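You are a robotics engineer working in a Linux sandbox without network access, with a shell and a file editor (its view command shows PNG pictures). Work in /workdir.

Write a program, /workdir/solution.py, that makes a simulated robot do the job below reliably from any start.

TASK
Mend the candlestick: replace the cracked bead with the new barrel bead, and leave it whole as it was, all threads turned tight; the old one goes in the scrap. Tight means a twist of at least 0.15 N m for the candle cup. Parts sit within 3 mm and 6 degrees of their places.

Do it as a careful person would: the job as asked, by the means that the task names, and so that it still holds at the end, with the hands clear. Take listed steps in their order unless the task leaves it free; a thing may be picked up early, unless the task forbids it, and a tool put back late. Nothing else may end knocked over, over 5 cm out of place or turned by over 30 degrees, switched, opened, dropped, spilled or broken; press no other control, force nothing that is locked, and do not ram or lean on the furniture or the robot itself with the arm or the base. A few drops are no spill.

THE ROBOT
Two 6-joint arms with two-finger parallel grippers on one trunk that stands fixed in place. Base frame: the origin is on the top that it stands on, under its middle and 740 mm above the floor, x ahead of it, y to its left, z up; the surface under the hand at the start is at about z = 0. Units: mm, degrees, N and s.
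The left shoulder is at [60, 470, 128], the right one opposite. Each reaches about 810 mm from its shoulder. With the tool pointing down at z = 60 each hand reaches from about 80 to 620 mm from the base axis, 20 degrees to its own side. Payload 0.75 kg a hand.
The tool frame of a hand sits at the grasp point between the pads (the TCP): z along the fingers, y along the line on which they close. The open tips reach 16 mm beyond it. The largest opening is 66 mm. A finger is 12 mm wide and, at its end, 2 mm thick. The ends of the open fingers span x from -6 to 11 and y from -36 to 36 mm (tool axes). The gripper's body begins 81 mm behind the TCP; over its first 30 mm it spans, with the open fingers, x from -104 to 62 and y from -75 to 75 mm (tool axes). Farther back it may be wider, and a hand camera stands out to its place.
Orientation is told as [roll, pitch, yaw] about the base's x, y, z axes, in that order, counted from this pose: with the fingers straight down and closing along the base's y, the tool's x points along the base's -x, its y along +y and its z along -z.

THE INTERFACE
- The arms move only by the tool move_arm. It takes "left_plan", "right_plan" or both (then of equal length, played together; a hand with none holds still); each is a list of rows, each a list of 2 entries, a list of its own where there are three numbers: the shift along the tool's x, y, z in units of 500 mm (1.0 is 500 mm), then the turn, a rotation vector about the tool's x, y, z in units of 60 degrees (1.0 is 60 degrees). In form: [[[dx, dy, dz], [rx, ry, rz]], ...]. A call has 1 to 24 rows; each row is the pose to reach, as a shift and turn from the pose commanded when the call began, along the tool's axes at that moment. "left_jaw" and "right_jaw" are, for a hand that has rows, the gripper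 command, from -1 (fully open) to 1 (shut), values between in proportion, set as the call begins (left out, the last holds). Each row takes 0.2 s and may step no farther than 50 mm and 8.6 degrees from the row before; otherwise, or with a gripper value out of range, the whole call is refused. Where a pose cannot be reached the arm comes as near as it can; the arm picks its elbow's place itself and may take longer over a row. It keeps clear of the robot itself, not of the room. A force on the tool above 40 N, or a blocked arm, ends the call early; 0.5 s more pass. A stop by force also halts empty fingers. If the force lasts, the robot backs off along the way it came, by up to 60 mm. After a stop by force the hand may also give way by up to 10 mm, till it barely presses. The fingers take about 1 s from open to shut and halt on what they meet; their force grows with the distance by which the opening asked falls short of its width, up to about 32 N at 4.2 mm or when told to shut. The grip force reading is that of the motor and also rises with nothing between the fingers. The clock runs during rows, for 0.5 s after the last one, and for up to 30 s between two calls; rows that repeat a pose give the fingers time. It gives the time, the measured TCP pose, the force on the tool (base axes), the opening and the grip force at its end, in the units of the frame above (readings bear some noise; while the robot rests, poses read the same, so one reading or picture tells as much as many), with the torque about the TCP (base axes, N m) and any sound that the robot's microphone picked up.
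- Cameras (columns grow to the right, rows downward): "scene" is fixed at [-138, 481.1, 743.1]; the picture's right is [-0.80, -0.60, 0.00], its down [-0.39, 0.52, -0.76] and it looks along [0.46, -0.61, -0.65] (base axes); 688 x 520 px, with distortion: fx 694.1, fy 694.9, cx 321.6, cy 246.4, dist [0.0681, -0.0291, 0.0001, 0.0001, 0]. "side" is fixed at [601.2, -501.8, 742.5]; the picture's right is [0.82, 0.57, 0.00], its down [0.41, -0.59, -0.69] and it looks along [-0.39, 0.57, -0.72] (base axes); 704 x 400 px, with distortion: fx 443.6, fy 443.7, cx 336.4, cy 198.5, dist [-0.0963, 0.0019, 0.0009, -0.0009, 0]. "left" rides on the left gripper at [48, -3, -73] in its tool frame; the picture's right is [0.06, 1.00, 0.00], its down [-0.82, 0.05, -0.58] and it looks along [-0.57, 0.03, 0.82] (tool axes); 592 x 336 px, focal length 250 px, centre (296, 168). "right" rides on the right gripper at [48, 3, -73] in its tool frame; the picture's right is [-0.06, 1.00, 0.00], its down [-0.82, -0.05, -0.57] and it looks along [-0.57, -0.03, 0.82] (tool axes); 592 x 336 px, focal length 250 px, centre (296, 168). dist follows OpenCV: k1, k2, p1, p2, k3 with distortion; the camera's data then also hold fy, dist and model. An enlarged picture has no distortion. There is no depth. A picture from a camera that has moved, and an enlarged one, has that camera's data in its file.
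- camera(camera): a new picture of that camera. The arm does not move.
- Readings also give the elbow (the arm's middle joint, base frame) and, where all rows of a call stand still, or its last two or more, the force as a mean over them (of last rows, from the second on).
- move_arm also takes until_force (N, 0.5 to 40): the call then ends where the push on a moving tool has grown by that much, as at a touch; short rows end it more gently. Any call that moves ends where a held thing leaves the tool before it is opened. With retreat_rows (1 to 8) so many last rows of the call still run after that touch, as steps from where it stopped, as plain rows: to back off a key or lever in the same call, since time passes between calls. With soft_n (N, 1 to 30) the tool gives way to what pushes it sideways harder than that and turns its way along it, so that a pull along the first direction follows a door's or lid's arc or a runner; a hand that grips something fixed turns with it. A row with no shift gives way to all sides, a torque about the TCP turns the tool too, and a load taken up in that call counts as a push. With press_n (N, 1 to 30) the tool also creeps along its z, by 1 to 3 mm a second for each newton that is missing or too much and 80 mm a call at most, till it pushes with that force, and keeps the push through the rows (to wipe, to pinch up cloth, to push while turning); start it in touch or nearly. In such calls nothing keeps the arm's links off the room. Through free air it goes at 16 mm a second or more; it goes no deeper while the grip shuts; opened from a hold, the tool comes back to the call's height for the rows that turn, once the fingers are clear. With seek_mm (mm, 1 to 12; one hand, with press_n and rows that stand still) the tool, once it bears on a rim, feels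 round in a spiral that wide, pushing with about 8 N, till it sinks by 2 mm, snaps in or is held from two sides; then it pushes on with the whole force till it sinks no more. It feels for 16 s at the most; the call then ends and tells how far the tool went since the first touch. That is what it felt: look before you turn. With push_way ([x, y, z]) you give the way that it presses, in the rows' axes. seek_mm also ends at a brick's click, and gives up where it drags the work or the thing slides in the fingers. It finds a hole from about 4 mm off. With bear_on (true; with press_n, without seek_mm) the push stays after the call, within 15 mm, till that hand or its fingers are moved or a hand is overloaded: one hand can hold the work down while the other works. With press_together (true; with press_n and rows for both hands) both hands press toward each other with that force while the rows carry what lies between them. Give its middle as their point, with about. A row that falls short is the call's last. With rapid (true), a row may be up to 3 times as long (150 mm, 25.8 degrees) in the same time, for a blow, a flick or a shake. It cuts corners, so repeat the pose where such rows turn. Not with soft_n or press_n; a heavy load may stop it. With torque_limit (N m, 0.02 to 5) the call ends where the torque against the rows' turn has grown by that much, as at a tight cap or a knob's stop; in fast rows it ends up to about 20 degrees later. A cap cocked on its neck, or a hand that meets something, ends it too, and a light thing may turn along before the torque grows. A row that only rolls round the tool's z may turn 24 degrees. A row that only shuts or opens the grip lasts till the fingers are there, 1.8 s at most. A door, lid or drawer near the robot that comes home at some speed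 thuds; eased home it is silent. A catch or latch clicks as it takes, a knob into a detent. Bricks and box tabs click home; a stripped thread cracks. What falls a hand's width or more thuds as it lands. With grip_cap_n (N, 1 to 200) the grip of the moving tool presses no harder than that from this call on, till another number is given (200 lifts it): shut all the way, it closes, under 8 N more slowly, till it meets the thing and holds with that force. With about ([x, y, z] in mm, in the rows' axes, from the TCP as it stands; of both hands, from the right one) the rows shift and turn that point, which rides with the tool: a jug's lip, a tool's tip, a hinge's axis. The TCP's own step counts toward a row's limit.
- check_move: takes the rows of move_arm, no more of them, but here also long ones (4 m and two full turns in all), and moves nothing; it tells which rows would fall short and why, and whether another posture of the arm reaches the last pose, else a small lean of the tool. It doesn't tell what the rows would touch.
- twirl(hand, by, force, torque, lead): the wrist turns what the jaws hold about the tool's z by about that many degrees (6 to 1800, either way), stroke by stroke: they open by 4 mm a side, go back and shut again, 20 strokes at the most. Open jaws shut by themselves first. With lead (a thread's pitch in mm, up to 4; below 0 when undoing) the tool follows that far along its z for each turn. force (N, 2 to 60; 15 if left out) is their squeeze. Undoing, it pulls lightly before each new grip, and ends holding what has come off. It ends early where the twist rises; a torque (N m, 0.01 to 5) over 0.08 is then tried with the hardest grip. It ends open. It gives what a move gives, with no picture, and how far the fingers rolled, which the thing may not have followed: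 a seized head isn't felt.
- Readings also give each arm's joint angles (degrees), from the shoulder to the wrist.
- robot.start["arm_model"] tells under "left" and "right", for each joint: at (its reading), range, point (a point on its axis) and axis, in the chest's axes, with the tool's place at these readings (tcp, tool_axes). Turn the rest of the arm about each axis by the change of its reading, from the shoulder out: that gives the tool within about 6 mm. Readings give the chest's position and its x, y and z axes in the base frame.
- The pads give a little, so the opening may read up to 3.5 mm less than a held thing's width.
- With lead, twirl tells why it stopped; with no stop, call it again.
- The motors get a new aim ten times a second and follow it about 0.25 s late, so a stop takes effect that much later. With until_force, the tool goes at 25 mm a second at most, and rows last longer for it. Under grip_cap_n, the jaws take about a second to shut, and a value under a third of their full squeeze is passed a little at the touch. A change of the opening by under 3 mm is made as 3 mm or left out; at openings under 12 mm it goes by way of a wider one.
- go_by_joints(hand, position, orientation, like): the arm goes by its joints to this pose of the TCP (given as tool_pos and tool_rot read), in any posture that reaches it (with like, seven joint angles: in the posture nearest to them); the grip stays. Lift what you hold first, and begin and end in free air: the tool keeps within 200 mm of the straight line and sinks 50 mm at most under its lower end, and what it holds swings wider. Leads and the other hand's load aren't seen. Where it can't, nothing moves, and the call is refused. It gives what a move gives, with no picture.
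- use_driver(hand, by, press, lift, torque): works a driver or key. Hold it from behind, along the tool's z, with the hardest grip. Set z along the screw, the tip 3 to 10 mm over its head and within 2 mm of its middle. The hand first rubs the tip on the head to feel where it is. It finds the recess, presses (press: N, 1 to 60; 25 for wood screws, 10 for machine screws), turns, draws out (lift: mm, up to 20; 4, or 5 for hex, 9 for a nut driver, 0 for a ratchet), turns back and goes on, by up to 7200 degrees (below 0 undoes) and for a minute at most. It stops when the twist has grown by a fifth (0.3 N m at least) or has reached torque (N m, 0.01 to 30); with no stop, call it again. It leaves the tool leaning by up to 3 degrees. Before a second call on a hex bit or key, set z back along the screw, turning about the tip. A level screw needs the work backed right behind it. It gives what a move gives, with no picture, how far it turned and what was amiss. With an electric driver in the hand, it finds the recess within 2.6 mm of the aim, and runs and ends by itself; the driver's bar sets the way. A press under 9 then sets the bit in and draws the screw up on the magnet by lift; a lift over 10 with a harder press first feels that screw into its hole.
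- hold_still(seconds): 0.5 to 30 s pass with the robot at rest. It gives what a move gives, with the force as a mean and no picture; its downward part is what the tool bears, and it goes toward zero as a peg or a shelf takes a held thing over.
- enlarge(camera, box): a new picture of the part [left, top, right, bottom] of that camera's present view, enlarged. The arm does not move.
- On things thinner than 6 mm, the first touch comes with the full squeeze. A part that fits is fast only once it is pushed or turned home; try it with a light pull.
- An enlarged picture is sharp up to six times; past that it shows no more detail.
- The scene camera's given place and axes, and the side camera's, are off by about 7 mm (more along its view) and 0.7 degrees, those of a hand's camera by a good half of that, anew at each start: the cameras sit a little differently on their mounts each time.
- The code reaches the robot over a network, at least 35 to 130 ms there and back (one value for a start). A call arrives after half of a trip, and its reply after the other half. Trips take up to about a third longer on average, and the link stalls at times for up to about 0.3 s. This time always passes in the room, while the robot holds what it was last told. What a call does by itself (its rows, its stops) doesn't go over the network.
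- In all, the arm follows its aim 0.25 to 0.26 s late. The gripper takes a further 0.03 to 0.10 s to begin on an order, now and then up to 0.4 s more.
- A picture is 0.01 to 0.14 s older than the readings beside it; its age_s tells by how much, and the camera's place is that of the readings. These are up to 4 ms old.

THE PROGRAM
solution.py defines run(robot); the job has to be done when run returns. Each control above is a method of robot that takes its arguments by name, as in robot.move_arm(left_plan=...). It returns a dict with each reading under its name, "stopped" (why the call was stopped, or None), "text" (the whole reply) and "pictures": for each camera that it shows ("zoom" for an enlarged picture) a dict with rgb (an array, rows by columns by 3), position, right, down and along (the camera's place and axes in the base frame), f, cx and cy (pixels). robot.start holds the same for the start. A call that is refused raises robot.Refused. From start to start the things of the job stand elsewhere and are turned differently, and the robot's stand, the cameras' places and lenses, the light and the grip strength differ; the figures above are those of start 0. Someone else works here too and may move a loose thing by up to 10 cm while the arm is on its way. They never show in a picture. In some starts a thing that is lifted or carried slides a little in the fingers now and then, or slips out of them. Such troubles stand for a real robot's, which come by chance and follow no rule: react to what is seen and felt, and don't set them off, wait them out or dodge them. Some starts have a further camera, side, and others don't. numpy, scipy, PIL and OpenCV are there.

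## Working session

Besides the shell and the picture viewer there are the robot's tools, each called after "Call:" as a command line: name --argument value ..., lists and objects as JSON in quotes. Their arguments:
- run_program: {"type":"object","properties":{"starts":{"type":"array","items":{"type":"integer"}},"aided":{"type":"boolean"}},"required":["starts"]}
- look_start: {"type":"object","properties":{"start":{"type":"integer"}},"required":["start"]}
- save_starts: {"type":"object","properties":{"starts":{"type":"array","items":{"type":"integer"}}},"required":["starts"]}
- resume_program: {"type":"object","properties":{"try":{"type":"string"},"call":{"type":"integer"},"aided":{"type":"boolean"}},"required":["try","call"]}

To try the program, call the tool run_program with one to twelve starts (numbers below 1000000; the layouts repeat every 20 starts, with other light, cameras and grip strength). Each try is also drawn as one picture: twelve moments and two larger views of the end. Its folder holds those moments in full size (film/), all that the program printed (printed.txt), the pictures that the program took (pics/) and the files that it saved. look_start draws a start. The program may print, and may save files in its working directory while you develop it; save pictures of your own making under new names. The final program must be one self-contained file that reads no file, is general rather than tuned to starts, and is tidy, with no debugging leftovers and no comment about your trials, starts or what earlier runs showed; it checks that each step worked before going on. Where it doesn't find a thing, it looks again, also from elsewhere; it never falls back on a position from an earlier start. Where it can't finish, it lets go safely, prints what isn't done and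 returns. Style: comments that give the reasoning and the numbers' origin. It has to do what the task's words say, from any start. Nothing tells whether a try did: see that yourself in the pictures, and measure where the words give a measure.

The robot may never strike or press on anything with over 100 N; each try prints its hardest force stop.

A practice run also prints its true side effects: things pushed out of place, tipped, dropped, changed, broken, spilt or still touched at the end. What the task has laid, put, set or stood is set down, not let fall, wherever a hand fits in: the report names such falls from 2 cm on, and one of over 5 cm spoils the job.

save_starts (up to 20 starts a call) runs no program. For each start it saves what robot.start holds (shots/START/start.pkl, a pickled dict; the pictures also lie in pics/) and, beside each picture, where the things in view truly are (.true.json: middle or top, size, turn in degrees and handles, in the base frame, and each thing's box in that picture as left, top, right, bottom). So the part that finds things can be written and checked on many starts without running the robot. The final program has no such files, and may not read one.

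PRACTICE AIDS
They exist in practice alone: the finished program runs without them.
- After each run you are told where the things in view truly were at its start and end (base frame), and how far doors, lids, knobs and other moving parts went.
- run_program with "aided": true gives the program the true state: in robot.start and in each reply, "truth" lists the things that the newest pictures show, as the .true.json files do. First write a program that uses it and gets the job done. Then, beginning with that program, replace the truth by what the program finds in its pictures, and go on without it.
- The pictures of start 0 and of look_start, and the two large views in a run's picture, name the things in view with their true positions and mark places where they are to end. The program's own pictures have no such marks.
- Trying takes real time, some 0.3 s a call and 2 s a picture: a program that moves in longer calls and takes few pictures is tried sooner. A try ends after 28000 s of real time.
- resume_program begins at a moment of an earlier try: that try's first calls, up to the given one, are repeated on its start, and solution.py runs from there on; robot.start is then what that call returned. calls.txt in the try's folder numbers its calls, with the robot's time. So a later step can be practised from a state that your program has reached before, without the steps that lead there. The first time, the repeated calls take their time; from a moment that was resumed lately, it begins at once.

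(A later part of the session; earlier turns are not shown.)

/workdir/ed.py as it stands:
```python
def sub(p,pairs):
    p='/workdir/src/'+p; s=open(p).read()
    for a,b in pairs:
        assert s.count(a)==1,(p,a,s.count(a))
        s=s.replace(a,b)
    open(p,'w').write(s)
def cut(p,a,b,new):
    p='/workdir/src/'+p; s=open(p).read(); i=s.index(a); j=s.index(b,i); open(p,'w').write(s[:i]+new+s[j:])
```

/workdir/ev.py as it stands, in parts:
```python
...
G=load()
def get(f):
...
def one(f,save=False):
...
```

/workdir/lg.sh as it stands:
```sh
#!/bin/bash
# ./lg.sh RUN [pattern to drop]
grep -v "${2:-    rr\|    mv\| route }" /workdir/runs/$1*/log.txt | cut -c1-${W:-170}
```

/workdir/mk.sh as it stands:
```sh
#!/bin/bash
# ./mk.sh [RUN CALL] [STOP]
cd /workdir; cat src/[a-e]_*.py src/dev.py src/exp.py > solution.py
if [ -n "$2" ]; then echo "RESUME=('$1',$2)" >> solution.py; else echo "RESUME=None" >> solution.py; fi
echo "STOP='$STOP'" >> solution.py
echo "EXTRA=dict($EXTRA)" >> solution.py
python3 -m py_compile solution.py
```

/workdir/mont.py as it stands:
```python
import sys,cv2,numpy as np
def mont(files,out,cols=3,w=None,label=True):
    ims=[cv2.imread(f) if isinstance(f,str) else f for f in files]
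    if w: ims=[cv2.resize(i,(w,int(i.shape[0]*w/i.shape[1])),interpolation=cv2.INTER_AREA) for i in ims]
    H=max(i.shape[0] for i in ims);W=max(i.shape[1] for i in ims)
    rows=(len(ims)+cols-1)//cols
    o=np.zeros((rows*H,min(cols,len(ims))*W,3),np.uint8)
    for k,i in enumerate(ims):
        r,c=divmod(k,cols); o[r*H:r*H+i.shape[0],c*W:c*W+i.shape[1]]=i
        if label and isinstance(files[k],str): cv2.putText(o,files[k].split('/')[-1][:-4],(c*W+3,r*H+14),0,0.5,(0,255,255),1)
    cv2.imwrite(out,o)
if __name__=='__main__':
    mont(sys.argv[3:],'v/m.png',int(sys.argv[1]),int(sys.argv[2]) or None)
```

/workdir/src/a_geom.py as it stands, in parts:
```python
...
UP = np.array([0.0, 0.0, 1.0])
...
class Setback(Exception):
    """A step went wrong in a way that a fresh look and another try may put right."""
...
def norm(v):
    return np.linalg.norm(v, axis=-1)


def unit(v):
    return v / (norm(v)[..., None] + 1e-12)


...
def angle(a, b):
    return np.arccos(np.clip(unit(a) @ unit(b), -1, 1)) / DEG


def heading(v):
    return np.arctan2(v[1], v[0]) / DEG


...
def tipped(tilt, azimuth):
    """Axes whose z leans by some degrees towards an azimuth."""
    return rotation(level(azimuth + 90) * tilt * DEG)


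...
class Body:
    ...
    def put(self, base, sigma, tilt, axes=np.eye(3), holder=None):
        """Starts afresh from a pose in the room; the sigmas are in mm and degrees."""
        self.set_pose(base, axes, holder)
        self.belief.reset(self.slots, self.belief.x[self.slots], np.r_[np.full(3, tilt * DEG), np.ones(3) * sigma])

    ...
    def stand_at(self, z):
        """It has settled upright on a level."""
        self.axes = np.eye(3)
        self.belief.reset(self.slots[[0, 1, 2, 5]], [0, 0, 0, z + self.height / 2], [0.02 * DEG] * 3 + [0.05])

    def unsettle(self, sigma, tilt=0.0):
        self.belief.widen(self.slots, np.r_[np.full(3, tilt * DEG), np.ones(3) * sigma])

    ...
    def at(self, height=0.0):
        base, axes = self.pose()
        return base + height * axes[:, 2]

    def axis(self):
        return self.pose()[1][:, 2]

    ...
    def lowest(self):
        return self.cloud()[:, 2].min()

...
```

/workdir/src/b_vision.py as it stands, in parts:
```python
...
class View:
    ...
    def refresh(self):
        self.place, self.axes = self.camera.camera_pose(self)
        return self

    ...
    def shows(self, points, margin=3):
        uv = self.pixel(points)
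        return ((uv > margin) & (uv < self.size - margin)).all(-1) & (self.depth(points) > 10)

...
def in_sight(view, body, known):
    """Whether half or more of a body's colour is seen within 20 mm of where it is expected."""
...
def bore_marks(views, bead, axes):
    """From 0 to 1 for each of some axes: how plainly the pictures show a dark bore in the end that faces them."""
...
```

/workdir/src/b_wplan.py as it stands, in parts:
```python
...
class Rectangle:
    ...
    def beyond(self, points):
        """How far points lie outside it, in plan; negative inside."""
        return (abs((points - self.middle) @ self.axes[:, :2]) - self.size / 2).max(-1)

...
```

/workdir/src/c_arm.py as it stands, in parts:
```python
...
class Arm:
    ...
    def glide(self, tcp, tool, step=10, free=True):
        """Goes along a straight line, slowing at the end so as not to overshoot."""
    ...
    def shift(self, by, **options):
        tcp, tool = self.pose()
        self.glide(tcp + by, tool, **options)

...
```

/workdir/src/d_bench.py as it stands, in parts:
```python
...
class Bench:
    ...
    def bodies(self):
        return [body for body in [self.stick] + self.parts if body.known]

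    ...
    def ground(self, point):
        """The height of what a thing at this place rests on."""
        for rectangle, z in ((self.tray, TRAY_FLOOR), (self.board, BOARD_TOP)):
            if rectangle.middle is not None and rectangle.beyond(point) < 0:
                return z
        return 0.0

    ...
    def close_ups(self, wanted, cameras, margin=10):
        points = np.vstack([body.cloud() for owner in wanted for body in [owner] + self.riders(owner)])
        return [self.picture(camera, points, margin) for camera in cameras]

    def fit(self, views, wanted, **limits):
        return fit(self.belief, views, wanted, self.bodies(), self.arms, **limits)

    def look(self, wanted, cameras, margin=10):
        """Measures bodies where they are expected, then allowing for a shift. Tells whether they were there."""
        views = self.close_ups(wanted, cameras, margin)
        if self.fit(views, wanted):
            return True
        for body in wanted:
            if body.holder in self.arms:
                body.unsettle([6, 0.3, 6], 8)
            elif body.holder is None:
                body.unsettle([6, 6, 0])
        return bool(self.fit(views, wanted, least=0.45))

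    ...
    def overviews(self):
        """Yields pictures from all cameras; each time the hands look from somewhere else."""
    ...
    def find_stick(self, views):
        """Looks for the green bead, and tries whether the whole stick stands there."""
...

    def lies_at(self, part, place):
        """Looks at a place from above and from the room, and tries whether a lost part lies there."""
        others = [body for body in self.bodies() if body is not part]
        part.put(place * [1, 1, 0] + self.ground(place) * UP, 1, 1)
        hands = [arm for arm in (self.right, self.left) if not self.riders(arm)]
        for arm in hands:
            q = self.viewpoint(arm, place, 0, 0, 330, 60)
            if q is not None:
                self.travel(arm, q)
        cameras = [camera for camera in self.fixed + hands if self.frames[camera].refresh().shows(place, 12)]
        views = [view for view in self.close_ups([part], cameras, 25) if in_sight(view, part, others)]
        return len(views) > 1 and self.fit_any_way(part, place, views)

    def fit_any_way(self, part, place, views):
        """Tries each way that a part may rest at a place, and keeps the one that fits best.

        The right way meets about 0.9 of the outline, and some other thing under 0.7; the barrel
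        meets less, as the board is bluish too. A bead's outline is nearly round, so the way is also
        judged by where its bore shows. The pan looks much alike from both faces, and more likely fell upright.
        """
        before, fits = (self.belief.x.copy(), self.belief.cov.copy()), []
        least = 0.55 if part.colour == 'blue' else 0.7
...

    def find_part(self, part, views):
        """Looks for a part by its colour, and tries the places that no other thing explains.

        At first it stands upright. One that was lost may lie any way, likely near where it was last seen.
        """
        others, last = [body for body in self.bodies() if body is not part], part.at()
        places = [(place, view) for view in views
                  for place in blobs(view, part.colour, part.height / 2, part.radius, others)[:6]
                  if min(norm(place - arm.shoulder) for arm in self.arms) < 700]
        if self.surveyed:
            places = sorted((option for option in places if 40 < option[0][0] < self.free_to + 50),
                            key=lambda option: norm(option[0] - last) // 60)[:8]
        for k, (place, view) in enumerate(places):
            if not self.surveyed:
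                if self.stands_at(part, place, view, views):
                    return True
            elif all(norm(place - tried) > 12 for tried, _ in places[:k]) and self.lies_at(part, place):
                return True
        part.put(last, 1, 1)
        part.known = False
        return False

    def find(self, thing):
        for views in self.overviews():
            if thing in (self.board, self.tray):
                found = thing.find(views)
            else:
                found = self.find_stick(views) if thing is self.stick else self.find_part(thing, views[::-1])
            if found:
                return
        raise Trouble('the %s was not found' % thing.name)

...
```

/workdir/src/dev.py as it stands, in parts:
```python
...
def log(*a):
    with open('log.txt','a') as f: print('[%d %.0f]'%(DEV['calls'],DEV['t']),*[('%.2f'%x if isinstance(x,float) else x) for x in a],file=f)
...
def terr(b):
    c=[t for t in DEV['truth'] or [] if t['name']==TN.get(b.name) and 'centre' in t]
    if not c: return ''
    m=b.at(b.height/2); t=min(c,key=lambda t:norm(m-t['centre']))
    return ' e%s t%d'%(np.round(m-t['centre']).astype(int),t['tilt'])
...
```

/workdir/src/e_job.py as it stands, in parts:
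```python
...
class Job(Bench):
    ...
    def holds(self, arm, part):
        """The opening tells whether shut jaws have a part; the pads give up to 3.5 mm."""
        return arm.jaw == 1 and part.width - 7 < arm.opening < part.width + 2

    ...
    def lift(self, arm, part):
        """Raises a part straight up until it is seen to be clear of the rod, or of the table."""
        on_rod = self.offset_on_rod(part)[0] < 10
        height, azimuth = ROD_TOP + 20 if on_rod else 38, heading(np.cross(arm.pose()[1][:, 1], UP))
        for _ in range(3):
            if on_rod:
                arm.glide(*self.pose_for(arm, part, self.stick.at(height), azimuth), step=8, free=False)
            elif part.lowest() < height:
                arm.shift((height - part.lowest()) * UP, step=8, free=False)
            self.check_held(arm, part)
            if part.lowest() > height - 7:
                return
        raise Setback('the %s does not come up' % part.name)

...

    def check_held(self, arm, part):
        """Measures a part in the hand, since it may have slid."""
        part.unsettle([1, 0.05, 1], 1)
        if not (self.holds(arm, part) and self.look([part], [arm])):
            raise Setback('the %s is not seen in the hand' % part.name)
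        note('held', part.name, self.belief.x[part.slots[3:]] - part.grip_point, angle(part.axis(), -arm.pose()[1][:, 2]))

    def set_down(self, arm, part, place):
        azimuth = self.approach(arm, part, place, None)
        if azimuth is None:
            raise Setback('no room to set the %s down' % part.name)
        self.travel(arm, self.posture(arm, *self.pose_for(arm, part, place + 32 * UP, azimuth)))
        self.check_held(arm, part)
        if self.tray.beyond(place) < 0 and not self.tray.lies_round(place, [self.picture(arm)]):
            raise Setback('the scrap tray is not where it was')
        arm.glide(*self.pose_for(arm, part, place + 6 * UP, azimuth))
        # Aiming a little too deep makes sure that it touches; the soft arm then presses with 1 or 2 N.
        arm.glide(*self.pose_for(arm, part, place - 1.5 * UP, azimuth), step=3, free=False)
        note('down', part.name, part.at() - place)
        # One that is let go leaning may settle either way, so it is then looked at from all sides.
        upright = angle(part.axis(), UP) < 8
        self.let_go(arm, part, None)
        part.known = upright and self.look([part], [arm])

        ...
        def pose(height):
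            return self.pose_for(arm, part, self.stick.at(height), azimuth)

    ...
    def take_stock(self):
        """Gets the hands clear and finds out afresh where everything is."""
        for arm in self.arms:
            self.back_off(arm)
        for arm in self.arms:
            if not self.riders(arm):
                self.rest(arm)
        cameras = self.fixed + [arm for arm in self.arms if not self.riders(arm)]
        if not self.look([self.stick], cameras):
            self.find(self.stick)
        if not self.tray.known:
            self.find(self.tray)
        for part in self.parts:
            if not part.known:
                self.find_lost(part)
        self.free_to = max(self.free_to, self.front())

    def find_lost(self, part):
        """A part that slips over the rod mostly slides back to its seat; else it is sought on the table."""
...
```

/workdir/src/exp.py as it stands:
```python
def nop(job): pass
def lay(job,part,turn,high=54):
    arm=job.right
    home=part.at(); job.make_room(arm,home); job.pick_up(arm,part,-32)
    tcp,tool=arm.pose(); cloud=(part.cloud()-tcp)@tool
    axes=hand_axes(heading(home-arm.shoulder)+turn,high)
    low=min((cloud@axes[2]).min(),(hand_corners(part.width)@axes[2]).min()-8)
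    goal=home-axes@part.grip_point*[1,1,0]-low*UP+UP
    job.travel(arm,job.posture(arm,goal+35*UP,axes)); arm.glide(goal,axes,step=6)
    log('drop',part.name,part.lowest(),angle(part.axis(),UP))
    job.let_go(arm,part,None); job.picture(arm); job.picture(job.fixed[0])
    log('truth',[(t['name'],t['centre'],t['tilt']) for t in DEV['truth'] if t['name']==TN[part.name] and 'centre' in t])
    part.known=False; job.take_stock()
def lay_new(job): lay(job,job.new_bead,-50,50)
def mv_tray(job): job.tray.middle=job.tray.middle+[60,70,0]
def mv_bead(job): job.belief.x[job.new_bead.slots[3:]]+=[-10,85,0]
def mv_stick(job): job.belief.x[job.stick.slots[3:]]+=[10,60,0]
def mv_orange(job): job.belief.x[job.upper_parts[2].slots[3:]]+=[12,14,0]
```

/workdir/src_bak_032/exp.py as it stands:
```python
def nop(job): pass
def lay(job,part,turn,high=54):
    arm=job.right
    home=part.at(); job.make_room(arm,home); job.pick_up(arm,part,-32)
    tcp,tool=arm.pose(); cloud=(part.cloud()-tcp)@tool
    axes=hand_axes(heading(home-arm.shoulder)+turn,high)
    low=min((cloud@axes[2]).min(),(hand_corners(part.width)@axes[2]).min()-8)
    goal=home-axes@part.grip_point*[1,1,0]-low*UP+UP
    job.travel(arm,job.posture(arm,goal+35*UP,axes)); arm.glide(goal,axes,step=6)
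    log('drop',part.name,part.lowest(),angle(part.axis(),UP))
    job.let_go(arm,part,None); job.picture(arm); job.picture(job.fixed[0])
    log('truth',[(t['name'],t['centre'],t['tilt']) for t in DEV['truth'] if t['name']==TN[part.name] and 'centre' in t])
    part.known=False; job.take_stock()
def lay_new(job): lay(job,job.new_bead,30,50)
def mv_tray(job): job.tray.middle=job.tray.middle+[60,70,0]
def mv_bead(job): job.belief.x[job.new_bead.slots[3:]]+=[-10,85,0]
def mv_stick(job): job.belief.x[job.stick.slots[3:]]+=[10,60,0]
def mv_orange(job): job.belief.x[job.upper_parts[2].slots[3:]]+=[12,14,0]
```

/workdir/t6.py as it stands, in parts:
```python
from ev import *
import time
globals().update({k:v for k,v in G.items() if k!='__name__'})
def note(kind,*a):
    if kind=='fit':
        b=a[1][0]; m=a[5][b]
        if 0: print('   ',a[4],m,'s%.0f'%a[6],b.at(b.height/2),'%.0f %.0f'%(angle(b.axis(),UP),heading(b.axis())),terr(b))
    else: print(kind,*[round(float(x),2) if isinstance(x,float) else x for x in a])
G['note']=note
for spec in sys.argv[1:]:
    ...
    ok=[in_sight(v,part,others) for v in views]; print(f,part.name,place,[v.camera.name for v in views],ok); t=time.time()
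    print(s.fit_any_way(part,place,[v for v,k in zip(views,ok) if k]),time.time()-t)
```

View /workdir/runs/034_start57/film.png

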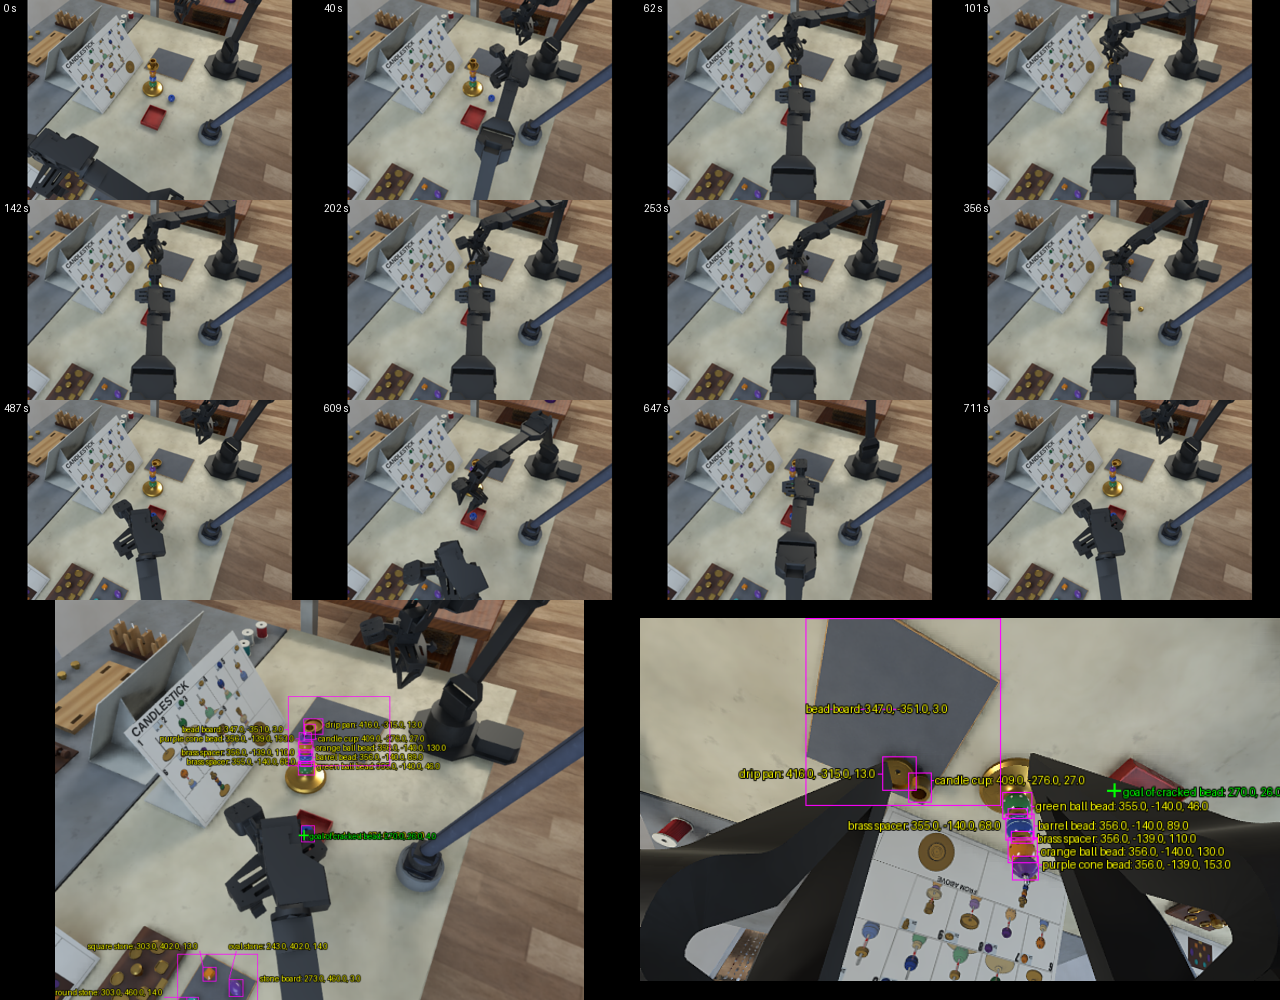

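```bash
cd /workdir && grep -n "plan candle cup\|down candle cup" runs/034_start57/log.txt; for s in 43 52; do W=150 ./lg.sh 034_start$s "    rr\|    mv\| route \|  fit \[\]\|way " | grep -B4 -A12 SETBACK | grep -v "fit \[.*ssr.* ok" | head -n 22; echo; done; W=150 ./lg.sh 034_start55 "    rr\| route " | grep -A3 -B3 "down " | cut -c1-150 | sed -n 1,24p
```

```text
161:[106 175] plan candle cup right 0 [ 408.0 -288.0    6.0]
179:[116 193] down candle cup [0.4 1.0 0.8]
[248 416] left spacer True [ 0.9  1.0 -0.4]
[248 416] ===== put on the orange bead
[248 416] plan orange bead right 15 None
[250 421]   fit [66] r BAD 0/126 s0  bead [ 337.0 -310.3    6.0] 0.0 e[65 -5  0] t0
[250 421] SETBACK the orange bead is not where it was
[250 421] ===== take stock
[258 429]   fit [67, 68, 69, 70] sslr ok 461/533 s24 stick [357.7 -90.4  -0.0] 0.0
[268 437]   fit [71, 72, 73] srl ok 206/239 s15  bead [ 274.3 -305.5    8.5] 3.7 e[3 0 2] t0
[268 437]   fit [74, 75, 76] srl ok 210/240 s17  bead [ 261.9 -301.9   25.1] 102.9 e[3 0 2] t0
[268 437]   fit [77, 78, 79] srl ok 194/241 s20  bead [ 269.1 -317.2   22.6] 91.8 e[3 0 2] t0
[268 437]   fit [80, 81, 82] srl ok 196/241 s16  bead [ 271.9 -317.8   24.8] 101.4 e[3 0 2] t0
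[268 437]   fit [83, 84, 85] srl ok 205/243 s15  bead [ 275.6 -317.5   27.1] 111.2 e[3 0 2] t0
[268 437]   fit [86, 87, 88] srl ok 203/240 s20  bead [ 284.8 -311.4   16.2] 64.3 e[3 0 2] t0
[268 437]   fit [89, 90, 91] srl ok 205/241 s16  bead [ 286.2 -310.2   16.9] 68.1 e[3 0 2] t0
[268 437]   fit [92, 93, 94] srl ok 209/240 s20  bead [ 270.9 -307.1    9.4] 19.3 e[3 0 2] t0
[268 437]   fit [95, 96, 97] srl ok 209/240 s18  bead [ 271.1 -307.7    9.4] 20.2 e[3 0 2] t0
[268 437]   fit [98, 99, 100] srl ok 206/240 s18  bead [ 272.8 -309.6    9.7] 22.9 e[3 0 2] t0

[191 302]   fit [50] r ok 60/128 s1  bead [415.9 106.9   4.0] 0.0 e[-4 -5  0] t0
[191 302] ===== put on the new bead
[191 302] plan new bead right 29 None
[193 307]   fit [51] r BAD 8/121 s6  bead [322.9 112.4   0.0] 0.0 e[-15 -52   0] t0
[193 307] SETBACK the new bead is not where it was
[193 307] ===== take stock
[200 313]   fit [52, 53, 54, 55] sslr ok 398/446 s24 stick [350.0 -93.8  -0.0] 0.0

[113 178] held candle cup [6.6 0.6 6.0] 59.42
[114 180]     mv r [ 412.5 -289.0   37.4] lean 41.6 F [0.7, -2.9, 7.1] Tz -0.15 w 28.90 lag [-0.5  0.2 -0.3  0.1  0.3  0.3] 
[115 181]     mv r [ 412.7 -288.9   31.0] lean 41.8 F [0.2, -2.4, 9.9] Tz -0.10 w 28.90 lag [-0.6 -0.0 -0.4  0.5  0.4  0.1] 
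[115 181] down candle cup [3.0 1.9 5.9]
[116 182]     mv r [ 409.6 -290.2   24.8] lean 41.0 F [1.8, 0.2, 1.7] Tz 0.00 w 47.60 lag [-0.4  0.6 -0.2 -0.4  0.2  0.1] 
[117 185]     mv r [ 413.8 -316.7   55.3] lean 40.8 F [0.0, 0.6, -3.6] Tz 0.04 w 47.60 lag [ 0.3  1.6  0.5 -0.4 -0.1 -0.1] 
[117 185] ===== take stock
--
[144 234] held drip pan [ 1.6 -0.0  2.3] 15.14
[145 236]     mv r [ 420.8 -322.8   31.8] lean 15.0 F [-0.4, 0.5, 1.3] Tz -0.05 w 55.00 lag [ 0.3  0.5 -0.1 -0.5  0.1  0.6] 
[146 238]     mv r [ 421.0 -323.0   27.2] lean 15.3 F [-2.2, 0.6, 6.5] Tz -0.07 w 55.00 lag [ 0.2  0.2 -0.2 -0.3  0.3  0.6] 
[146 238] down drip pan [0.7 0.5 0.8]
[147 239]     mv r [ 420.5 -323.1   24.7] lean 15.4 F [0.6, 1.6, 4.6] Tz -0.00 w 65.90 lag [ 0.1  0.5  0.0  0.2  0.0 -0.2] 
[148 241]     mv r [ 416.8 -332.8   65.9] lean 15.5 F [0.4, 0.6, -3.2] Tz 0.05 w 65.90 lag [ 0.1  1.6  0.4  0.0  0.2 -0.3] 
[149 241]   fit [46] r ok 128/153 s3 p pan [ 420.5 -322.8    6.0] 0.0 e[-3 -4  0] t0
--
[160 261] held purple bead [ 1.7 -0.0 -0.1] 16.17
[161 263]     mv r [ 349.3 -287.9   31.8] lean 16.1 F [0.1, 1.0, 2.3] Tz 0.03 w 28.90 lag [ 0.2  0.3  0.1 -0.4  0.3  0.4] 
[162 265]     mv r [ 350.0 -287.8   26.8] lean 16.3 F [-0.4, -1.2, 6.2] Tz 0.04 w 28.90 lag [-0.5 -0.1 -0.1 -0.5  0.6  0.3] 
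[162 265] down purple bead [ 0.7 -0.5  1.1]
[163 266]     mv r [ 349.3 -286.3   25.3] lean 16.3 F [0.3, 1.2, 2.8] Tz -0.03 w 44.90 lag [-0.3  0.2 -0.0 -0.2  0.3  0.2] 
[164 268]     mv r [ 339.9 -293.6   66.2] lean 16.4 F [-0.8, 1.0, -4.3] Tz -0.04 w 44.90 lag [-0.1  1.0  0.7  0.5  0.1 -0.8] 
[165 268]   fit [50] r ok 120/122 s17  bead [ 348.6 -288.4    6.0] 0.0 e[-4 -3  0] t0
--
```

```bash
cd /workdir && W=165 ./lg.sh 034_start55 "    rr\|  fit \[\]\|way " | sed -n '/^\[9[0-9] /,/^\[14[0-2] /p' | grep -v "fit \[.*ssr.* ok" | head -n 75
```

```text
[90 139]     mv r [ 355.6 -142.1  200.0] lean 0.6 F [1.8, 0.8, 6.6] Tz 0.00 w 28.90 lag [-0.2  1.0 -0.2  0.0  0.7 -0.1] 
[91 143]     mv r [ 354.2 -141.0  199.9] lean 0.3 F [-0.3, 0.9, 7.3] Tz -0.15 w 28.90 lag [ 0.1  0.8  0.1 -0.0  0.4  0.6] 
[92 144]     mv r [ 354.1 -141.1  199.9] lean 0.4 F [-0.3, 0.6, 1.0] Tz -0.01 w 28.90 lag [-0.1  1.1  0.5 -0.1  0.1 -0.2] 
[93 145]     mv r [ 354.0 -141.2  200.0] lean 0.4 F [0.4, 0.2, -1.2] Tz -0.01 w 48.00 lag [-0.1  1.1  0.5 -0.1  0.1 -0.2] 
[94 148]     mv r [ 354.6 -140.5  201.8] lean 0.2 F [2.9, 2.7, 1.6] Tz 0.11 w 48.00 lag [-0.1  1.0  0.2  0.1  0.2 -0.5] 
[95 148]   fit [24] l ok 180/201 s4 stick [ 355.2 -140.8    0.0] 0.0 e[ 0 -1  0] t0
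[95 148] stroke [ 355.2 -140.8    0.0] [-0.7  0.3 -0.2] 0.23 4.00
[96 149]     mv r [ 354.4 -140.6  201.8] lean 0.2 F [-0.2, 0.1, -1.4] Tz -0.02 w 48.00 lag [-0.1  1.0  0.7 -0.0 -0.1 -0.1] 
[97 151]     mv r [ 354.9 -141.8  201.9] lean 0.3 F [-2.9, -4.0, 0.1] Tz 0.05 w 28.90 lag [-0.2  1.0  0.6 -0.2  0.1 -0.1] 
[98 152]     mv r [ 355.5 -141.4  201.6] lean 0.1 F [3.7, 3.8, 6.6] Tz -0.01 w 28.90 lag [-0.1  1.0 -0.3 -0.0  0.6 -0.1] 
[99 155]     mv r [ 355.3 -140.6  200.8] lean 0.4 F [2.3, 3.4, 6.2] Tz -0.10 w 28.90 lag [-0.1  0.8  0.2  0.1 -0.1  0.1] 
[100 156]     mv r [ 355.3 -140.7  200.8] lean 0.4 F [-0.9, -1.0, -0.6] Tz -0.00 w 28.90 lag [-0.1  1.0  0.6  0.0 -0.1 -0.3] 
[101 157]     mv r [ 355.3 -140.7  200.9] lean 0.4 F [-0.9, 0.0, -1.2] Tz 0.02 w 47.60 lag [-0.1  1.0  0.6  0.0 -0.1 -0.3] 
[102 159]     mv r [ 355.6 -141.1  201.1] lean 0.3 F [-1.5, -2.5, -2.4] Tz 0.06 w 47.60 lag [-0.1  1.0  0.6 -0.2  0.1 -0.5] 
[102 159] route right 0 1.10 [7, 10]
[103 161]     mv r [ 355.5 -141.1  229.1] lean 0.2 F [-4.2, -5.2, -3.2] Tz 0.10 w 51.90 lag [-0.1  0.5  0.9 -0.2  0.1 -0.6] 
[104 161]   fit [25] r ok 192/244 40/63 s3 stick [ 354.7 -141.2    0.0] 0.0 e[ 0 -1  0] t0; e cup [ 355.0 -141.2  172.3] 0.0 e[ 0 -1  0] t0
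[104 161] rise 4.33 4.00
[104 161] ===== take off the candle cup
[104 161] plan candle cup right 0 [ 408.0 -288.0    6.0]
[105 161]   fit [26] r ok 191/246 40/63 s1 stick [ 354.5 -141.1    0.0] 0.0 e[ 0 -1  0] t0; e cup [ 354.9 -141.0  172.2] 0.1 e[ 0 -1  0] t0
[106 163]     mv r [ 353.6 -140.7  212.5] lean 0.3 F [5.0, 6.9, 1.5] Tz 0.06 w 51.90 lag [-0.1  1.6  0.3  0.1  0.1 -0.4] 
[107 165]     mv r [ 355.5 -141.5  205.0] lean 0.2 F [5.1, 5.8, 1.0] Tz -0.01 w 51.90 lag [-0.1  1.6  0.0  0.0  0.2 -0.0] 
[107 165] reached candle cup [ 0.6 -0.5  0.8]
[108 166]     mv r [ 355.0 -141.1  203.8] lean 0.2 F [4.9, 7.5, 1.7] Tz 0.01 w 28.90 lag [-0.1  1.6  0.3  0.0 -0.1 -0.0] 
[109 168]     mv r [ 355.0 -140.7  224.6] lean 0.2 F [-4.0, -4.2, -3.8] Tz 0.02 w 28.90 lag [-0.1  0.6  1.4  0.1 -0.5  0.1] 
[110 168]   fit [27] r BAD 31/99 s28 e cup [ 355.0 -141.6  190.1] 6.5 e[ 1  0 15] t0
[110 168]   fit [28] r ok 94/115 s59 e cup [ 363.0 -134.0  209.3] 59.3 e[-5 -5 24] t0
[110 168] held candle cup [7.0 0.6 5.5] 59.24
[110 168] route right 2 4.00 [17, 24]
[111 174]     mv r [ 417.4 -276.9  175.5] lean 33.4 F [7.7, 2.4, 0.3] Tz 0.11 w 28.90 lag [ 0.0  2.1 -0.4 -0.6  0.6 -0.5] 
[112 178]     mv r [ 408.9 -291.6   59.4] lean 41.2 F [-1.3, 0.2, 1.6] Tz -0.03 w 28.90 lag [-0.6  0.4  0.1 -0.4  0.4 -0.1] 
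[113 178]   fit [29] r ok 54/133 s3 e cup [ 406.5 -288.5   40.2] 19.1 e[  3 -10  24] t42
[113 178] held candle cup [6.6 0.6 6.0] 59.42
[114 180]     mv r [ 412.5 -289.0   37.4] lean 41.6 F [0.7, -2.9, 7.1] Tz -0.15 w 28.90 lag [-0.5  0.2 -0.3  0.1  0.3  0.3] 
[115 181]     mv r [ 412.7 -288.9   31.0] lean 41.8 F [0.2, -2.4, 9.9] Tz -0.10 w 28.90 lag [-0.6 -0.0 -0.4  0.5  0.4  0.1] 
[115 181] down candle cup [3.0 1.9 5.9]
[116 182]     mv r [ 409.6 -290.2   24.8] lean 41.0 F [1.8, 0.2, 1.7] Tz 0.00 w 47.60 lag [-0.4  0.6 -0.2 -0.4  0.2  0.1] 
[117 185]     mv r [ 413.8 -316.7   55.3] lean 40.8 F [0.0, 0.6, -3.6] Tz 0.04 w 47.60 lag [ 0.3  1.6  0.5 -0.4 -0.1 -0.1] 
[117 185] ===== take stock
[118 186]     mv l [255.4  52.6 201.0] lean 35.4 F [0.6, -0.9, 0.2] Tz -0.00 w 65.90 lag [-0.1  0.6  0.6 -0.1  0.5 -0.2] 
[119 186]     mv r [ 414.1 -316.7   55.7] lean 40.7 F [0.3, 0.4, -2.7] Tz 0.07 w 47.60 lag [ 0.3  1.5  0.5 -0.4 -0.1  0.0] 
[119 186] route left 0 90.90 [106, 172]
[120 189]     mv l [187.6 293.6 284.6] lean 7.2 F [2.0, -2.8, 3.5] Tz -0.06 w 65.90 lag [ 0.8  0.4  0.4 -0.2 -0.2 -0.1] 
[120 189] route right 0 9.80 [17, 173]
[121 194]     mv r [ 186.1 -303.1  279.4] lean 3.5 F [1.0, 0.2, -3.0] Tz -0.08 w 47.60 lag [-0.9  0.6  0.8  0.3  0.0 -0.2] 
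[125 194]   fit [30, 31, 32, 33] sslr ok 799/972 s39 stick [ 354.9 -140.1    0.0] 0.0
[129 194] route right 0 91.90 [174, 111]
[130 198]     mv r [ 287.2 -328.7  216.5] lean 0.4 F [-1.0, 0.2, 2.0] Tz -0.07 w 47.60 lag [-0.0  0.1  0.3  0.1 -0.1  0.1] 
[130 198] route left 0 62.00 [172, 81]
[131 201]     mv l [282.6 -13.0 178.1] lean 24.5 F [-2.9, 6.6, -1.4] Tz 0.07 w 65.90 lag [-0.6  0.3  1.1  0.4  0.5 -0.0] 
[135 201]   fit [34, 35, 36] ssr BAD 41/223 s197 e cup [ 410.9 -258.6    4.0] 12.1 e[-3  7  4] t90
[135 201] lies candle cup True [ 414.0 -262.7   19.1] 89.86 -81.64
[135 201] ===== take off the drip pan
[135 201] plan drip pan right 15 [ 420.0 -324.0    6.0]
[135 201] route right 0 5.20 [111, 25]
[136 221]     mv r [ 346.5 -148.5  223.9] lean 15.0 F [-4.1, -4.9, -2.6] Tz -0.07 w 65.50 lag [-0.4  0.2  1.2  0.1  0.2  0.0] 
[137 221]   fit [43] r ok 247/312 110/136 s10 stick [ 354.9 -141.1    0.0] 0.0 e[ 0 -1  0] t0; p pan [ 355.0 -141.2  163.0] 0.2 e[ 0 -1  0] t0
[138 223]     mv r [ 353.1 -142.9  191.4] lean 15.2 F [0.0, 0.9, 1.7] Tz 0.02 w 65.50 lag [ 0.2  0.3  0.4  0.0 -0.1 -0.5] 
[139 225]     mv r [ 354.9 -141.1  183.8] lean 15.2 F [0.0, -0.3, 2.6] Tz 0.05 w 65.50 lag [ 0.2  0.2  0.3 -0.1 -0.0 -0.6] 
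[139 225] reached drip pan [0.1 0.3 0.5]
[140 226]     mv r [ 355.2 -141.4  183.1] lean 15.2 F [-1.2, -1.1, 2.9] Tz 0.07 w 55.00 lag [-0.0  0.2  0.4  0.2 -0.1 -0.5] 
```

```bash
cd /workdir && python3 mont.py 2 600 runs/034_start55/dbg/0{26,27,28,29}.jpg; grep -h "held " runs/034*/log.txt runs/027*/log.txt runs/026*/log.txt | awk '{print}' | sed 's/\[ /[/g' | python3 -c "
import sys,re
for l in sys.stdin:
    m=re.search(r'held (.*) \[(.*)\] (\S+)',l)
    if not m: continue
    try: v=[float(x) for x in m.group(2).split()]
    except: continue
    if abs(v[2])>3.5 or abs(v[0])>3.5: print(l.strip())
"
```

```text
[180 323] held candle cup [-1.7  0.2 11.3] 13.31
[182 328] held candle cup [1.6 0.1 8.2] 14.82
[392 673] held candle cup [2.5 -0.1 11.5] 15.70
[120 192] held candle cup [-0.6 -0.1 12.3] 1.21
[122 196] held candle cup [-0.9 -0.1 12.7] 0.51
[342 555] held candle cup [-0.7 -0.1 12.4] 0.54
[112 177] held candle cup [-0.3 -0.0 12.1] 1.60
[114 183] held candle cup [-0.6  0.0 12.4] 0.84
[320 507] held candle cup [-0.5  0.1 12.2] 0.54
[114 173] held candle cup [-1.8 -0.1 11.6] 0.66
[116 177] held candle cup [-1.6 -0.2 11.5] 0.39
[313 476] held candle cup [-0.4 -0.1 12.0] 0.59
[112 172] held candle cup [1.0  0.0 12.4] 2.33
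[114 177] held candle cup [0.6 -0.1 12.7] 1.03
[332 496] held candle cup [0.3 -0.1 12.7] 0.66
[235 426] held candle cup [4.7 -0.1 10.5] 26.38
[237 430] held candle cup [6.1 -0.1  9.3] 25.53
[431 755] held drip pan [3.6 -0.2  3.3] 26.53
[460 795] held candle cup [5.9  0.1 10.9] 25.91
[110 168] held candle cup [7.0 0.6 5.5] 59.24
[113 178] held candle cup [6.6 0.6 6.0] 59.42
[217 355] held new bead [4.1  0.0 -1.3] 29.66
[304 478] held drip pan [0.4 0.0 4.1] 15.06
[326 511] held candle cup [8.1 0.0 8.0] 53.82
[329 523] held candle cup [9.5 0.0 8.8] 54.96
[360 576] held candle cup [0.7 -0.0 12.2] 0.59
[112 183] held candle cup [-0.7  0.1 11.2] 1.17
[114 189] held candle cup [-0.5 -0.1 11.1] 0.23
[126 208] held drip pan [1.2 0.0 3.8] 15.13
[128 213] held drip pan [1.2 0.0 3.9] 15.11
[117 181] held candle cup [-0.0  0.1 12.7] 1.11
[119 185] held candle cup [0.1 -0.0 12.7] 1.00
[243 386] held new bead [0.3 -0.1 -4.1] 29.27
[373 565] held candle cup [0.1 -0.0 12.1] 0.46
[115 188] held candle cup [-0.6  0.0 12.5] 1.27
[117 192] held candle cup [-0.7 -0.0 12.6] 0.86
[327 548] held candle cup [-1.1 -0.0 13.1] 0.77
[112 181] held candle cup [-0.1  0.0 12.1] 1.01
[114 186] held candle cup [-0.3  0.0 12.3] 0.66
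[305 483] held drip pan [2.3 0.0 3.7] 15.35
[326 514] held candle cup [0.6  0.1 12.1] 0.89
[186 343] held candle cup [4.6 -0.0 11.7] 26.40
[188 347] held candle cup [5.1 -0.0 11.3] 25.47
[441 742] held candle cup [2.0  0.1 10.5] 24.79
[111 170] held candle cup [0.6  0.0 11.4] 1.91
[113 176] held candle cup [0.6  0.1 17.3] 6.20
[125 194] held drip pan [0.5 0.1 3.8] 15.01
[127 199] held drip pan [0.5 0.1 3.9] 14.90
[116 184] held candle cup [-0.1 -0.0 12.0] 2.31
[118 188] held candle cup [-1.0 -0.0 12.7] 0.50
[147 237] held purple bead [-0.3  0.0 -3.6] 15.33
[203 337] held new bead [3.8 -0.1 -0.5] 29.22
[321 518] held candle cup [-0.6  0.0 12.4] 0.27
[112 177] held candle cup [-0.1 -0.1 13.0] 0.77
[114 183] held candle cup [-0.1 -0.1 13.1] 1.00
[334 536] held candle cup [-0.6 -0.0 11.8] 0.60
[116 192] held candle cup [1.1  0.1 12.3] 2.86
[118 197] held candle cup [0.3  0.1 13.0] 1.17
[332 547] held candle cup [-0.5  0.1 12.9] 0.57
[115 177] held candle cup [0.2  0.1 12.3] 1.47
[117 182] held candle cup [-0.0  0.1 12.5] 0.69
[311 484] held drip pan [0.2 0.0 3.7] 15.19
[331 513] held candle cup [-0.7  0.1 12.3] 0.44
[116 190] held candle cup [0.5 -0.2 12.9] 1.34
[118 194] held candle cup [0.5 -0.2 12.9] 0.94
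[220 382] held new bead [-0.7  0.0 -3.9] 29.68
[328 551] held candle cup [0.2 -0.1 10.9] 0.41
```

View /workdir/v/m.png

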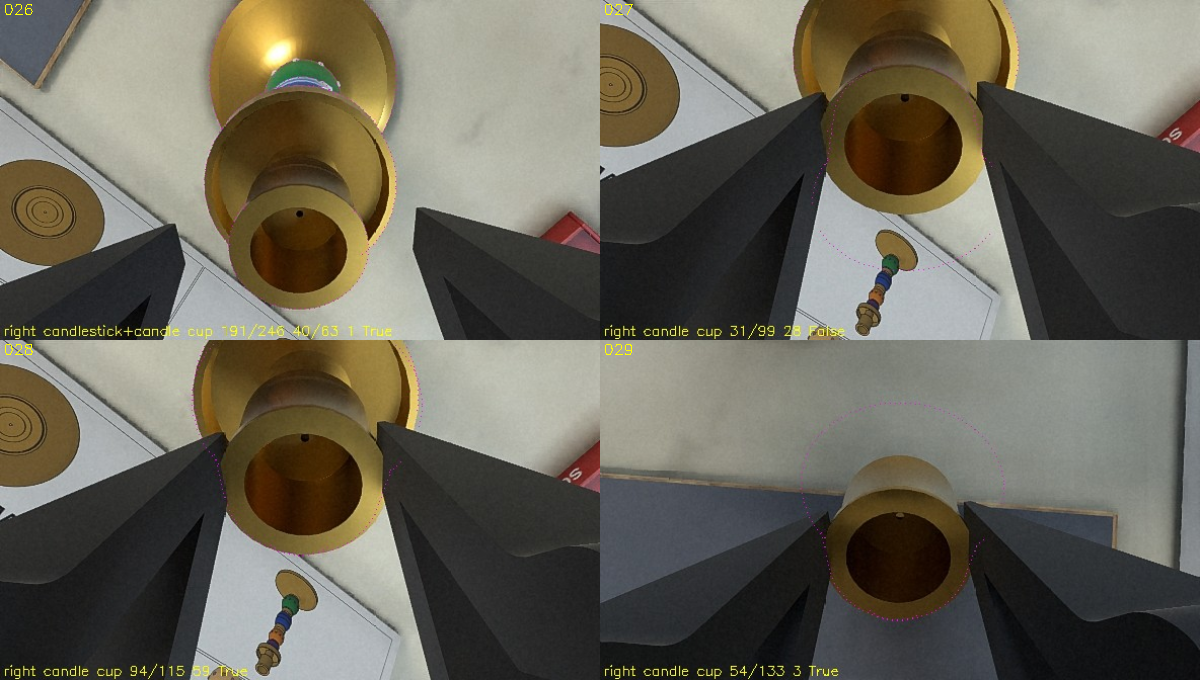

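```bash
cd /workdir && export OMP_NUM_THREADS=1 OPENBLAS_NUM_THREADS=1 && python3 - <<'E'
import glob,re,collections,numpy as np
by=collections.defaultdict(list)
for f in glob.glob('runs/02[678]*/log.txt')+glob.glob('runs/03[34]*/log.txt'):
    L=[l for l in open(f) if '    rr' not in l]
    for a,b in zip(L,L[1:]):
        m=re.search(r'held (.*?) \[',b); k=re.search(r'fit \[\d+\] [rl] ok (\d+)/(\d+) s(\d+)',a)
        if m and k: by[m.group(1)].append((int(k.group(1))/max(20,int(k.group(2))),int(k.group(3)),f[5:16],a.split()[0]))
for n,v in by.items():
    v.sort(); print(n,len(v),'med %.2f'%np.median([x[0] for x in v]),[('%.2f'%x[0],x[2][-2:],x[3]) for x in v[:4]],'surprise',sorted(x[1] for x in v)[-4:])
E
```

```text
new bead 29 med 0.79 [('0.57', '36', '[278'), ('0.59', '36', '[246'), ('0.66', '33', '[222'), ('0.66', '52', '[218')] surprise [4, 4, 4, 6]
candle cup 55 med 0.79 [('0.41', '55', '[113'), ('0.50', '54', '[235'), ('0.50', '31', '[186'), ('0.53', '38', '[116')] surprise [18, 20, 48, 59]
drip pan 54 med 0.94 [('0.84', '55', '[304'), ('0.85', '36', '[550'), ('0.85', '55', '[144'), ('0.89', '30', '[128')] surprise [3, 4, 4, 5]
purple bead 54 med 0.83 [('0.60', '57', '[142'), ('0.67', '47', '[275'), ('0.68', '57', '[265'), ('0.69', '54', '[408')] surprise [2, 2, 2, 2]
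orange bead 54 med 0.81 [('0.66', '36', '[156'), ('0.66', '36', '[483'), ('0.73', '47', '[157'), ('0.73', '30', '[156')] surprise [1, 1, 1, 1]
spacer 55 med 0.97 [('0.83', '20', '[288'), ('0.86', '39', '[174'), ('0.89', '25', '[171'), ('0.90', '43', '[178')] surprise [2, 2, 2, 2]
cracked bead 50 med 0.79 [('0.48', '39', '[206'), ('0.50', '52', '[185'), ('0.52', '25', '[203'), ('0.53', '41', '[270')] surprise [5, 9, 10, 13]
```

```bash
cd /workdir && export OMP_NUM_THREADS=1 OPENBLAS_NUM_THREADS=1 && python3 - <<'E'
from ed import *
cut('d_bench.py','    def fit_any_way(','    def find_part(','''    def fit_best(self, views, part, starts, least, bonus=lambda: 0):
        """Fits a part from several starts (the arguments of its put), and keeps the fit that scores best."""
        before, fits = (self.belief.x, self.belief.cov, part.axes), []
        for start in starts:
            self.belief.x, self.belief.cov = before[0].copy(), before[1].copy()
            part.put(*start)
            share = self.fit(views, [part], least=least)
            if share:
                note('way', share, float(bonus()), part.at(), angle(part.axis(), UP), heading(part.axis()))
                fits.append((share + bonus(), self.belief.x, self.belief.cov, part.axes))
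        self.belief.x, self.belief.cov, part.axes = max(fits, key=lambda found: found[0])[1:] if fits else before
        return bool(fits)

    def fit_any_way(self, part, place, views, least):
        """Tries each way that a part may rest at a place. Tells whether one of them fits.

        A bead's outline is nearly round, so its way is also judged by where its bore shows.
        The pan looks much alike from both faces, and more likely fell upright.
        """
        def resting(axes, doubt):
            base = (place - axes[:, 2] * part.height / 2) * [1, 1, 0]
            return base + (self.ground(place) - (part.skin @ axes[2]).min()) * UP, [8, 8, 3], doubt, axes

        def bonus():
            return 0.4 * bore_marks(views, part, part.axis()[None])[0] if part.reversible else 0.03 * part.axis()[2]

        ways = [(0, 0), (180, 0)] + [(tilt, azimuth) for tilt in (90, 50) for azimuth in range(0, 360, 30)]
        starts = [resting(tipped(*way), 15) for way in ways if not (part.reversible and way >= (90, 180))]
        if not self.fit_best(views, part, starts, least, bonus):
            return False
        if part.reversible:
            ways = np.array([tipped(tilt, azimuth) for tilt in range(0, 91, 3) for azimuth in range(0, 360, 4)])
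            ways = [part.pose()[1], ways[bore_marks(views, part, ways[:, :, 2]).argmax()]]
            place = part.at(part.height / 2)
            self.fit_best(views, part, [resting(axes, 1.5) for axes in ways], least, bonus)
            if part.axis()[2] < 0:
                part.axes = part.axes * [1, -1, -1]
        if angle(part.axis(), UP) < 12 and abs(part.lowest() - self.ground(part.at())) < 3:
            part.stand_at(self.ground(part.at()))
        note('lies', part.name, part.at(part.height / 2), angle(part.axis(), UP), heading(part.axis()))
        return True

''')
sub('d_bench.py',[('''    def lies_at(self, part, place):
        """Looks at a place from above and from the room, and tries whether a lost part lies there."""
''','''    def lies_at(self, part, place, lenience=0.0):
        """Looks at a place from above and from the room, and tries whether a part lies there.

        The right part meets about 0.9 of its outline, and some other thing under 0.7. The barrel
        meets less, as the board is bluish too; so does a part that touches one not yet found.
        """
'''),
("return len(views) > 1 and self.fit_any_way(part, place, views)",
 "least = 0.55 if part.colour == 'blue' else 0.7 - lenience\n        return len(views) > 1 and self.fit_any_way(part, place, views, least)"),
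("    def find_part(self, part, views):","    def find_part(self, part, views, lenience=0.0):"),
("and self.lies_at(part, place):","and self.lies_at(part, place, lenience):"),
('''        for views in self.overviews():
            if thing in (self.board, self.tray):
                found = thing.find(views)
            else:
                found = self.find_stick(views) if thing is self.stick else self.find_part(thing, views[::-1])
''','''        for count, views in enumerate(self.overviews()):
            if thing in (self.board, self.tray):
                found = thing.find(views)
            elif thing is self.stick:
                found = self.find_stick(views)
            else:
                found = self.find_part(thing, views[::-1], 0.05 * count)
'''),
("body.unsettle([6, 0.3, 6], 8)","body.unsettle([4, 0.3, 4], 2)"),
])
cut('e_job.py','    def check_held(','    def set_down(','''    def check_held(self, arm, part):
        """Measures a part in the hand.

        If it is not as it was gripped, it has slid down the fingers, by anything up to their tips. To
        the hand's own camera that looks much like a swing, so all cameras that see it then take part.
        """
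        if not self.holds(arm, part):
            raise Setback('the %s has left the hand' % part.name)
        part.unsettle([1, 0.05, 1], 1)
        if not self.fit(self.close_ups([part], [arm]), [part], surprise_limit=25):
            base, axes = part.pose()
            cameras = [camera for camera in self.fixed + self.arms if self.frames[camera].refresh().shows(base, 12)]
            views = [view for view in self.close_ups([part], cameras, 25)
                     if view.camera is arm or in_sight(view, part, [body for body in self.bodies() if body is not part])]
            starts = [(base - slide * UP, [3, 0.3, 3], 2 * len(views), axes, arm) for slide in (0, 6, 12, 18)]
            if not self.fit_best(views, part, starts, 0.45):
                raise Setback('the %s is not seen in the hand' % part.name)
        note('held', part.name, self.belief.x[part.slots[3:]] - part.grip_point, angle(part.axis(), -arm.pose()[1][:, 2]))

''')
sub('e_job.py',[('''        for part in self.parts:
            if not part.known:
                self.find_lost(part)
        self.free_to''','''        # What fell may have knocked its neighbours away, and may lie just where one of them stood.
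        lost = [part.at() for part in self.parts if not part.known]
        for part in self.parts:
            if (part.known and part.holder is None and self.tray.beyond(part.at()) > 0
                    and any(norm((part.at() - place)[:2]) < 120 for place in lost)):
                part.known = self.lies_at(part, part.at(part.height / 2))
        # The largest come first, since a small part's outline may match a piece of a large one.
        for part in sorted(self.parts, key=lambda part: -part.radius):
            if not part.known:
                self.find_lost(part)
        self.free_to'''),
('''        for _ in range(3):
            if on_rod:
                arm.glide(''','''        for other in [] if on_rod else self.parts:
            # One that has fallen against another may have its rim under the other's.
            apart = (part.at() - other.at()) * [1, 1, 0]
            overlap = part.radius + other.radius + 3 - norm(apart)
            if other.known and other.holder is None and overlap > 0 and part.lowest() < self.ground(part.at()) + 5:
                arm.shift(overlap * unit(apart) + UP, step=3, free=False)
        for _ in range(3):
            if on_rod:
                arm.glide(''')])
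E
sed -i 's/if k\]),time/if k],0.55 if part.colour=="blue" else 0.7),time/' t6.py
python3 t6.py runs/031_start36/fits/{005,011,014,020,028,032}.pkl runs/033_start36/fits/{007,039,109}.pkl | grep "^lies\|Error"
cat > t16.py <<'E'
from ev import *
globals().update({k:v for k,v in G.items() if k!='__name__'})
def note(kind,*a):
    if kind!='fit': print(kind,*[round(float(x),2) if isinstance(x,float) else x for x in a])
G['note']=note
for f in sys.argv[1:]:
    s,views,wanted,o=get(f); part=wanted[0]; arm=part.holder; base,axes=part.pose(); print(f,base,terr(part))
    print(s.fit_best(views,part,[(base-k*UP,[3,.3,3],2*len(views),axes,arm) for k in (0,6,12,18)],.45),part.at(),terr(part))
E
python3 t16.py runs/034_start55/fits/027.pkl; ls runs/034_start57/ck; ./mk.sh 034_start57 288
```

```text
lies candle cup [ 373.8 -290.8   21.7] 90.38 -105.98
lies drip pan [ 418.9 -405.2   11.3] 15.16 1.75
lies purple bead [ 305.4 -316.9   16.0] 0.0 0.0
lies orange bead [166.9 -86.3  17.3] 71.44 -144.31
lies spacer [ 169.4 -178.6    6.0] 0.0 0.0
lies new bead [375.8 -95.7  15.0] 0.0 0.0
lies new bead [ 227.2 -307.3   22.3] 84.25 -7.18
lies new bead [ 285.3 -372.9   24.3] 84.15 -27.38
lies drip pan [ 375.8 -378.2   13.0] 0.0 0.0
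runs/034_start55/fits/027.pkl [ 355.1 -140.5  193.3]  e[ 0  0 18] t0
way 0.87 0.0 [ 353.9 -140.2  175.6] 1.77 -31.48
way 0.79 0.0 [ 354.0 -141.0  175.8] 1.32 8.7
way 0.85 0.0 [ 353.4 -140.8  176.0] 2.13 -1.62
True [ 353.9 -140.2  175.6]  e[-1 -1  1] t0
0.pkl
106.pkl
119.pkl
133.pkl
147.pkl
161.pkl
176.pkl
191.pkl
213.pkl
236.pkl
256.pkl
278.pkl
288.pkl
30.pkl
```

```bash
cd /workdir && ./mk.sh 034_start57 288 && tail -n 3 solution.py && grep -c "fit_best" solution.py
```

```text
RESUME=('034_start57',288)
STOP=''
EXTRA=dict()
4
```

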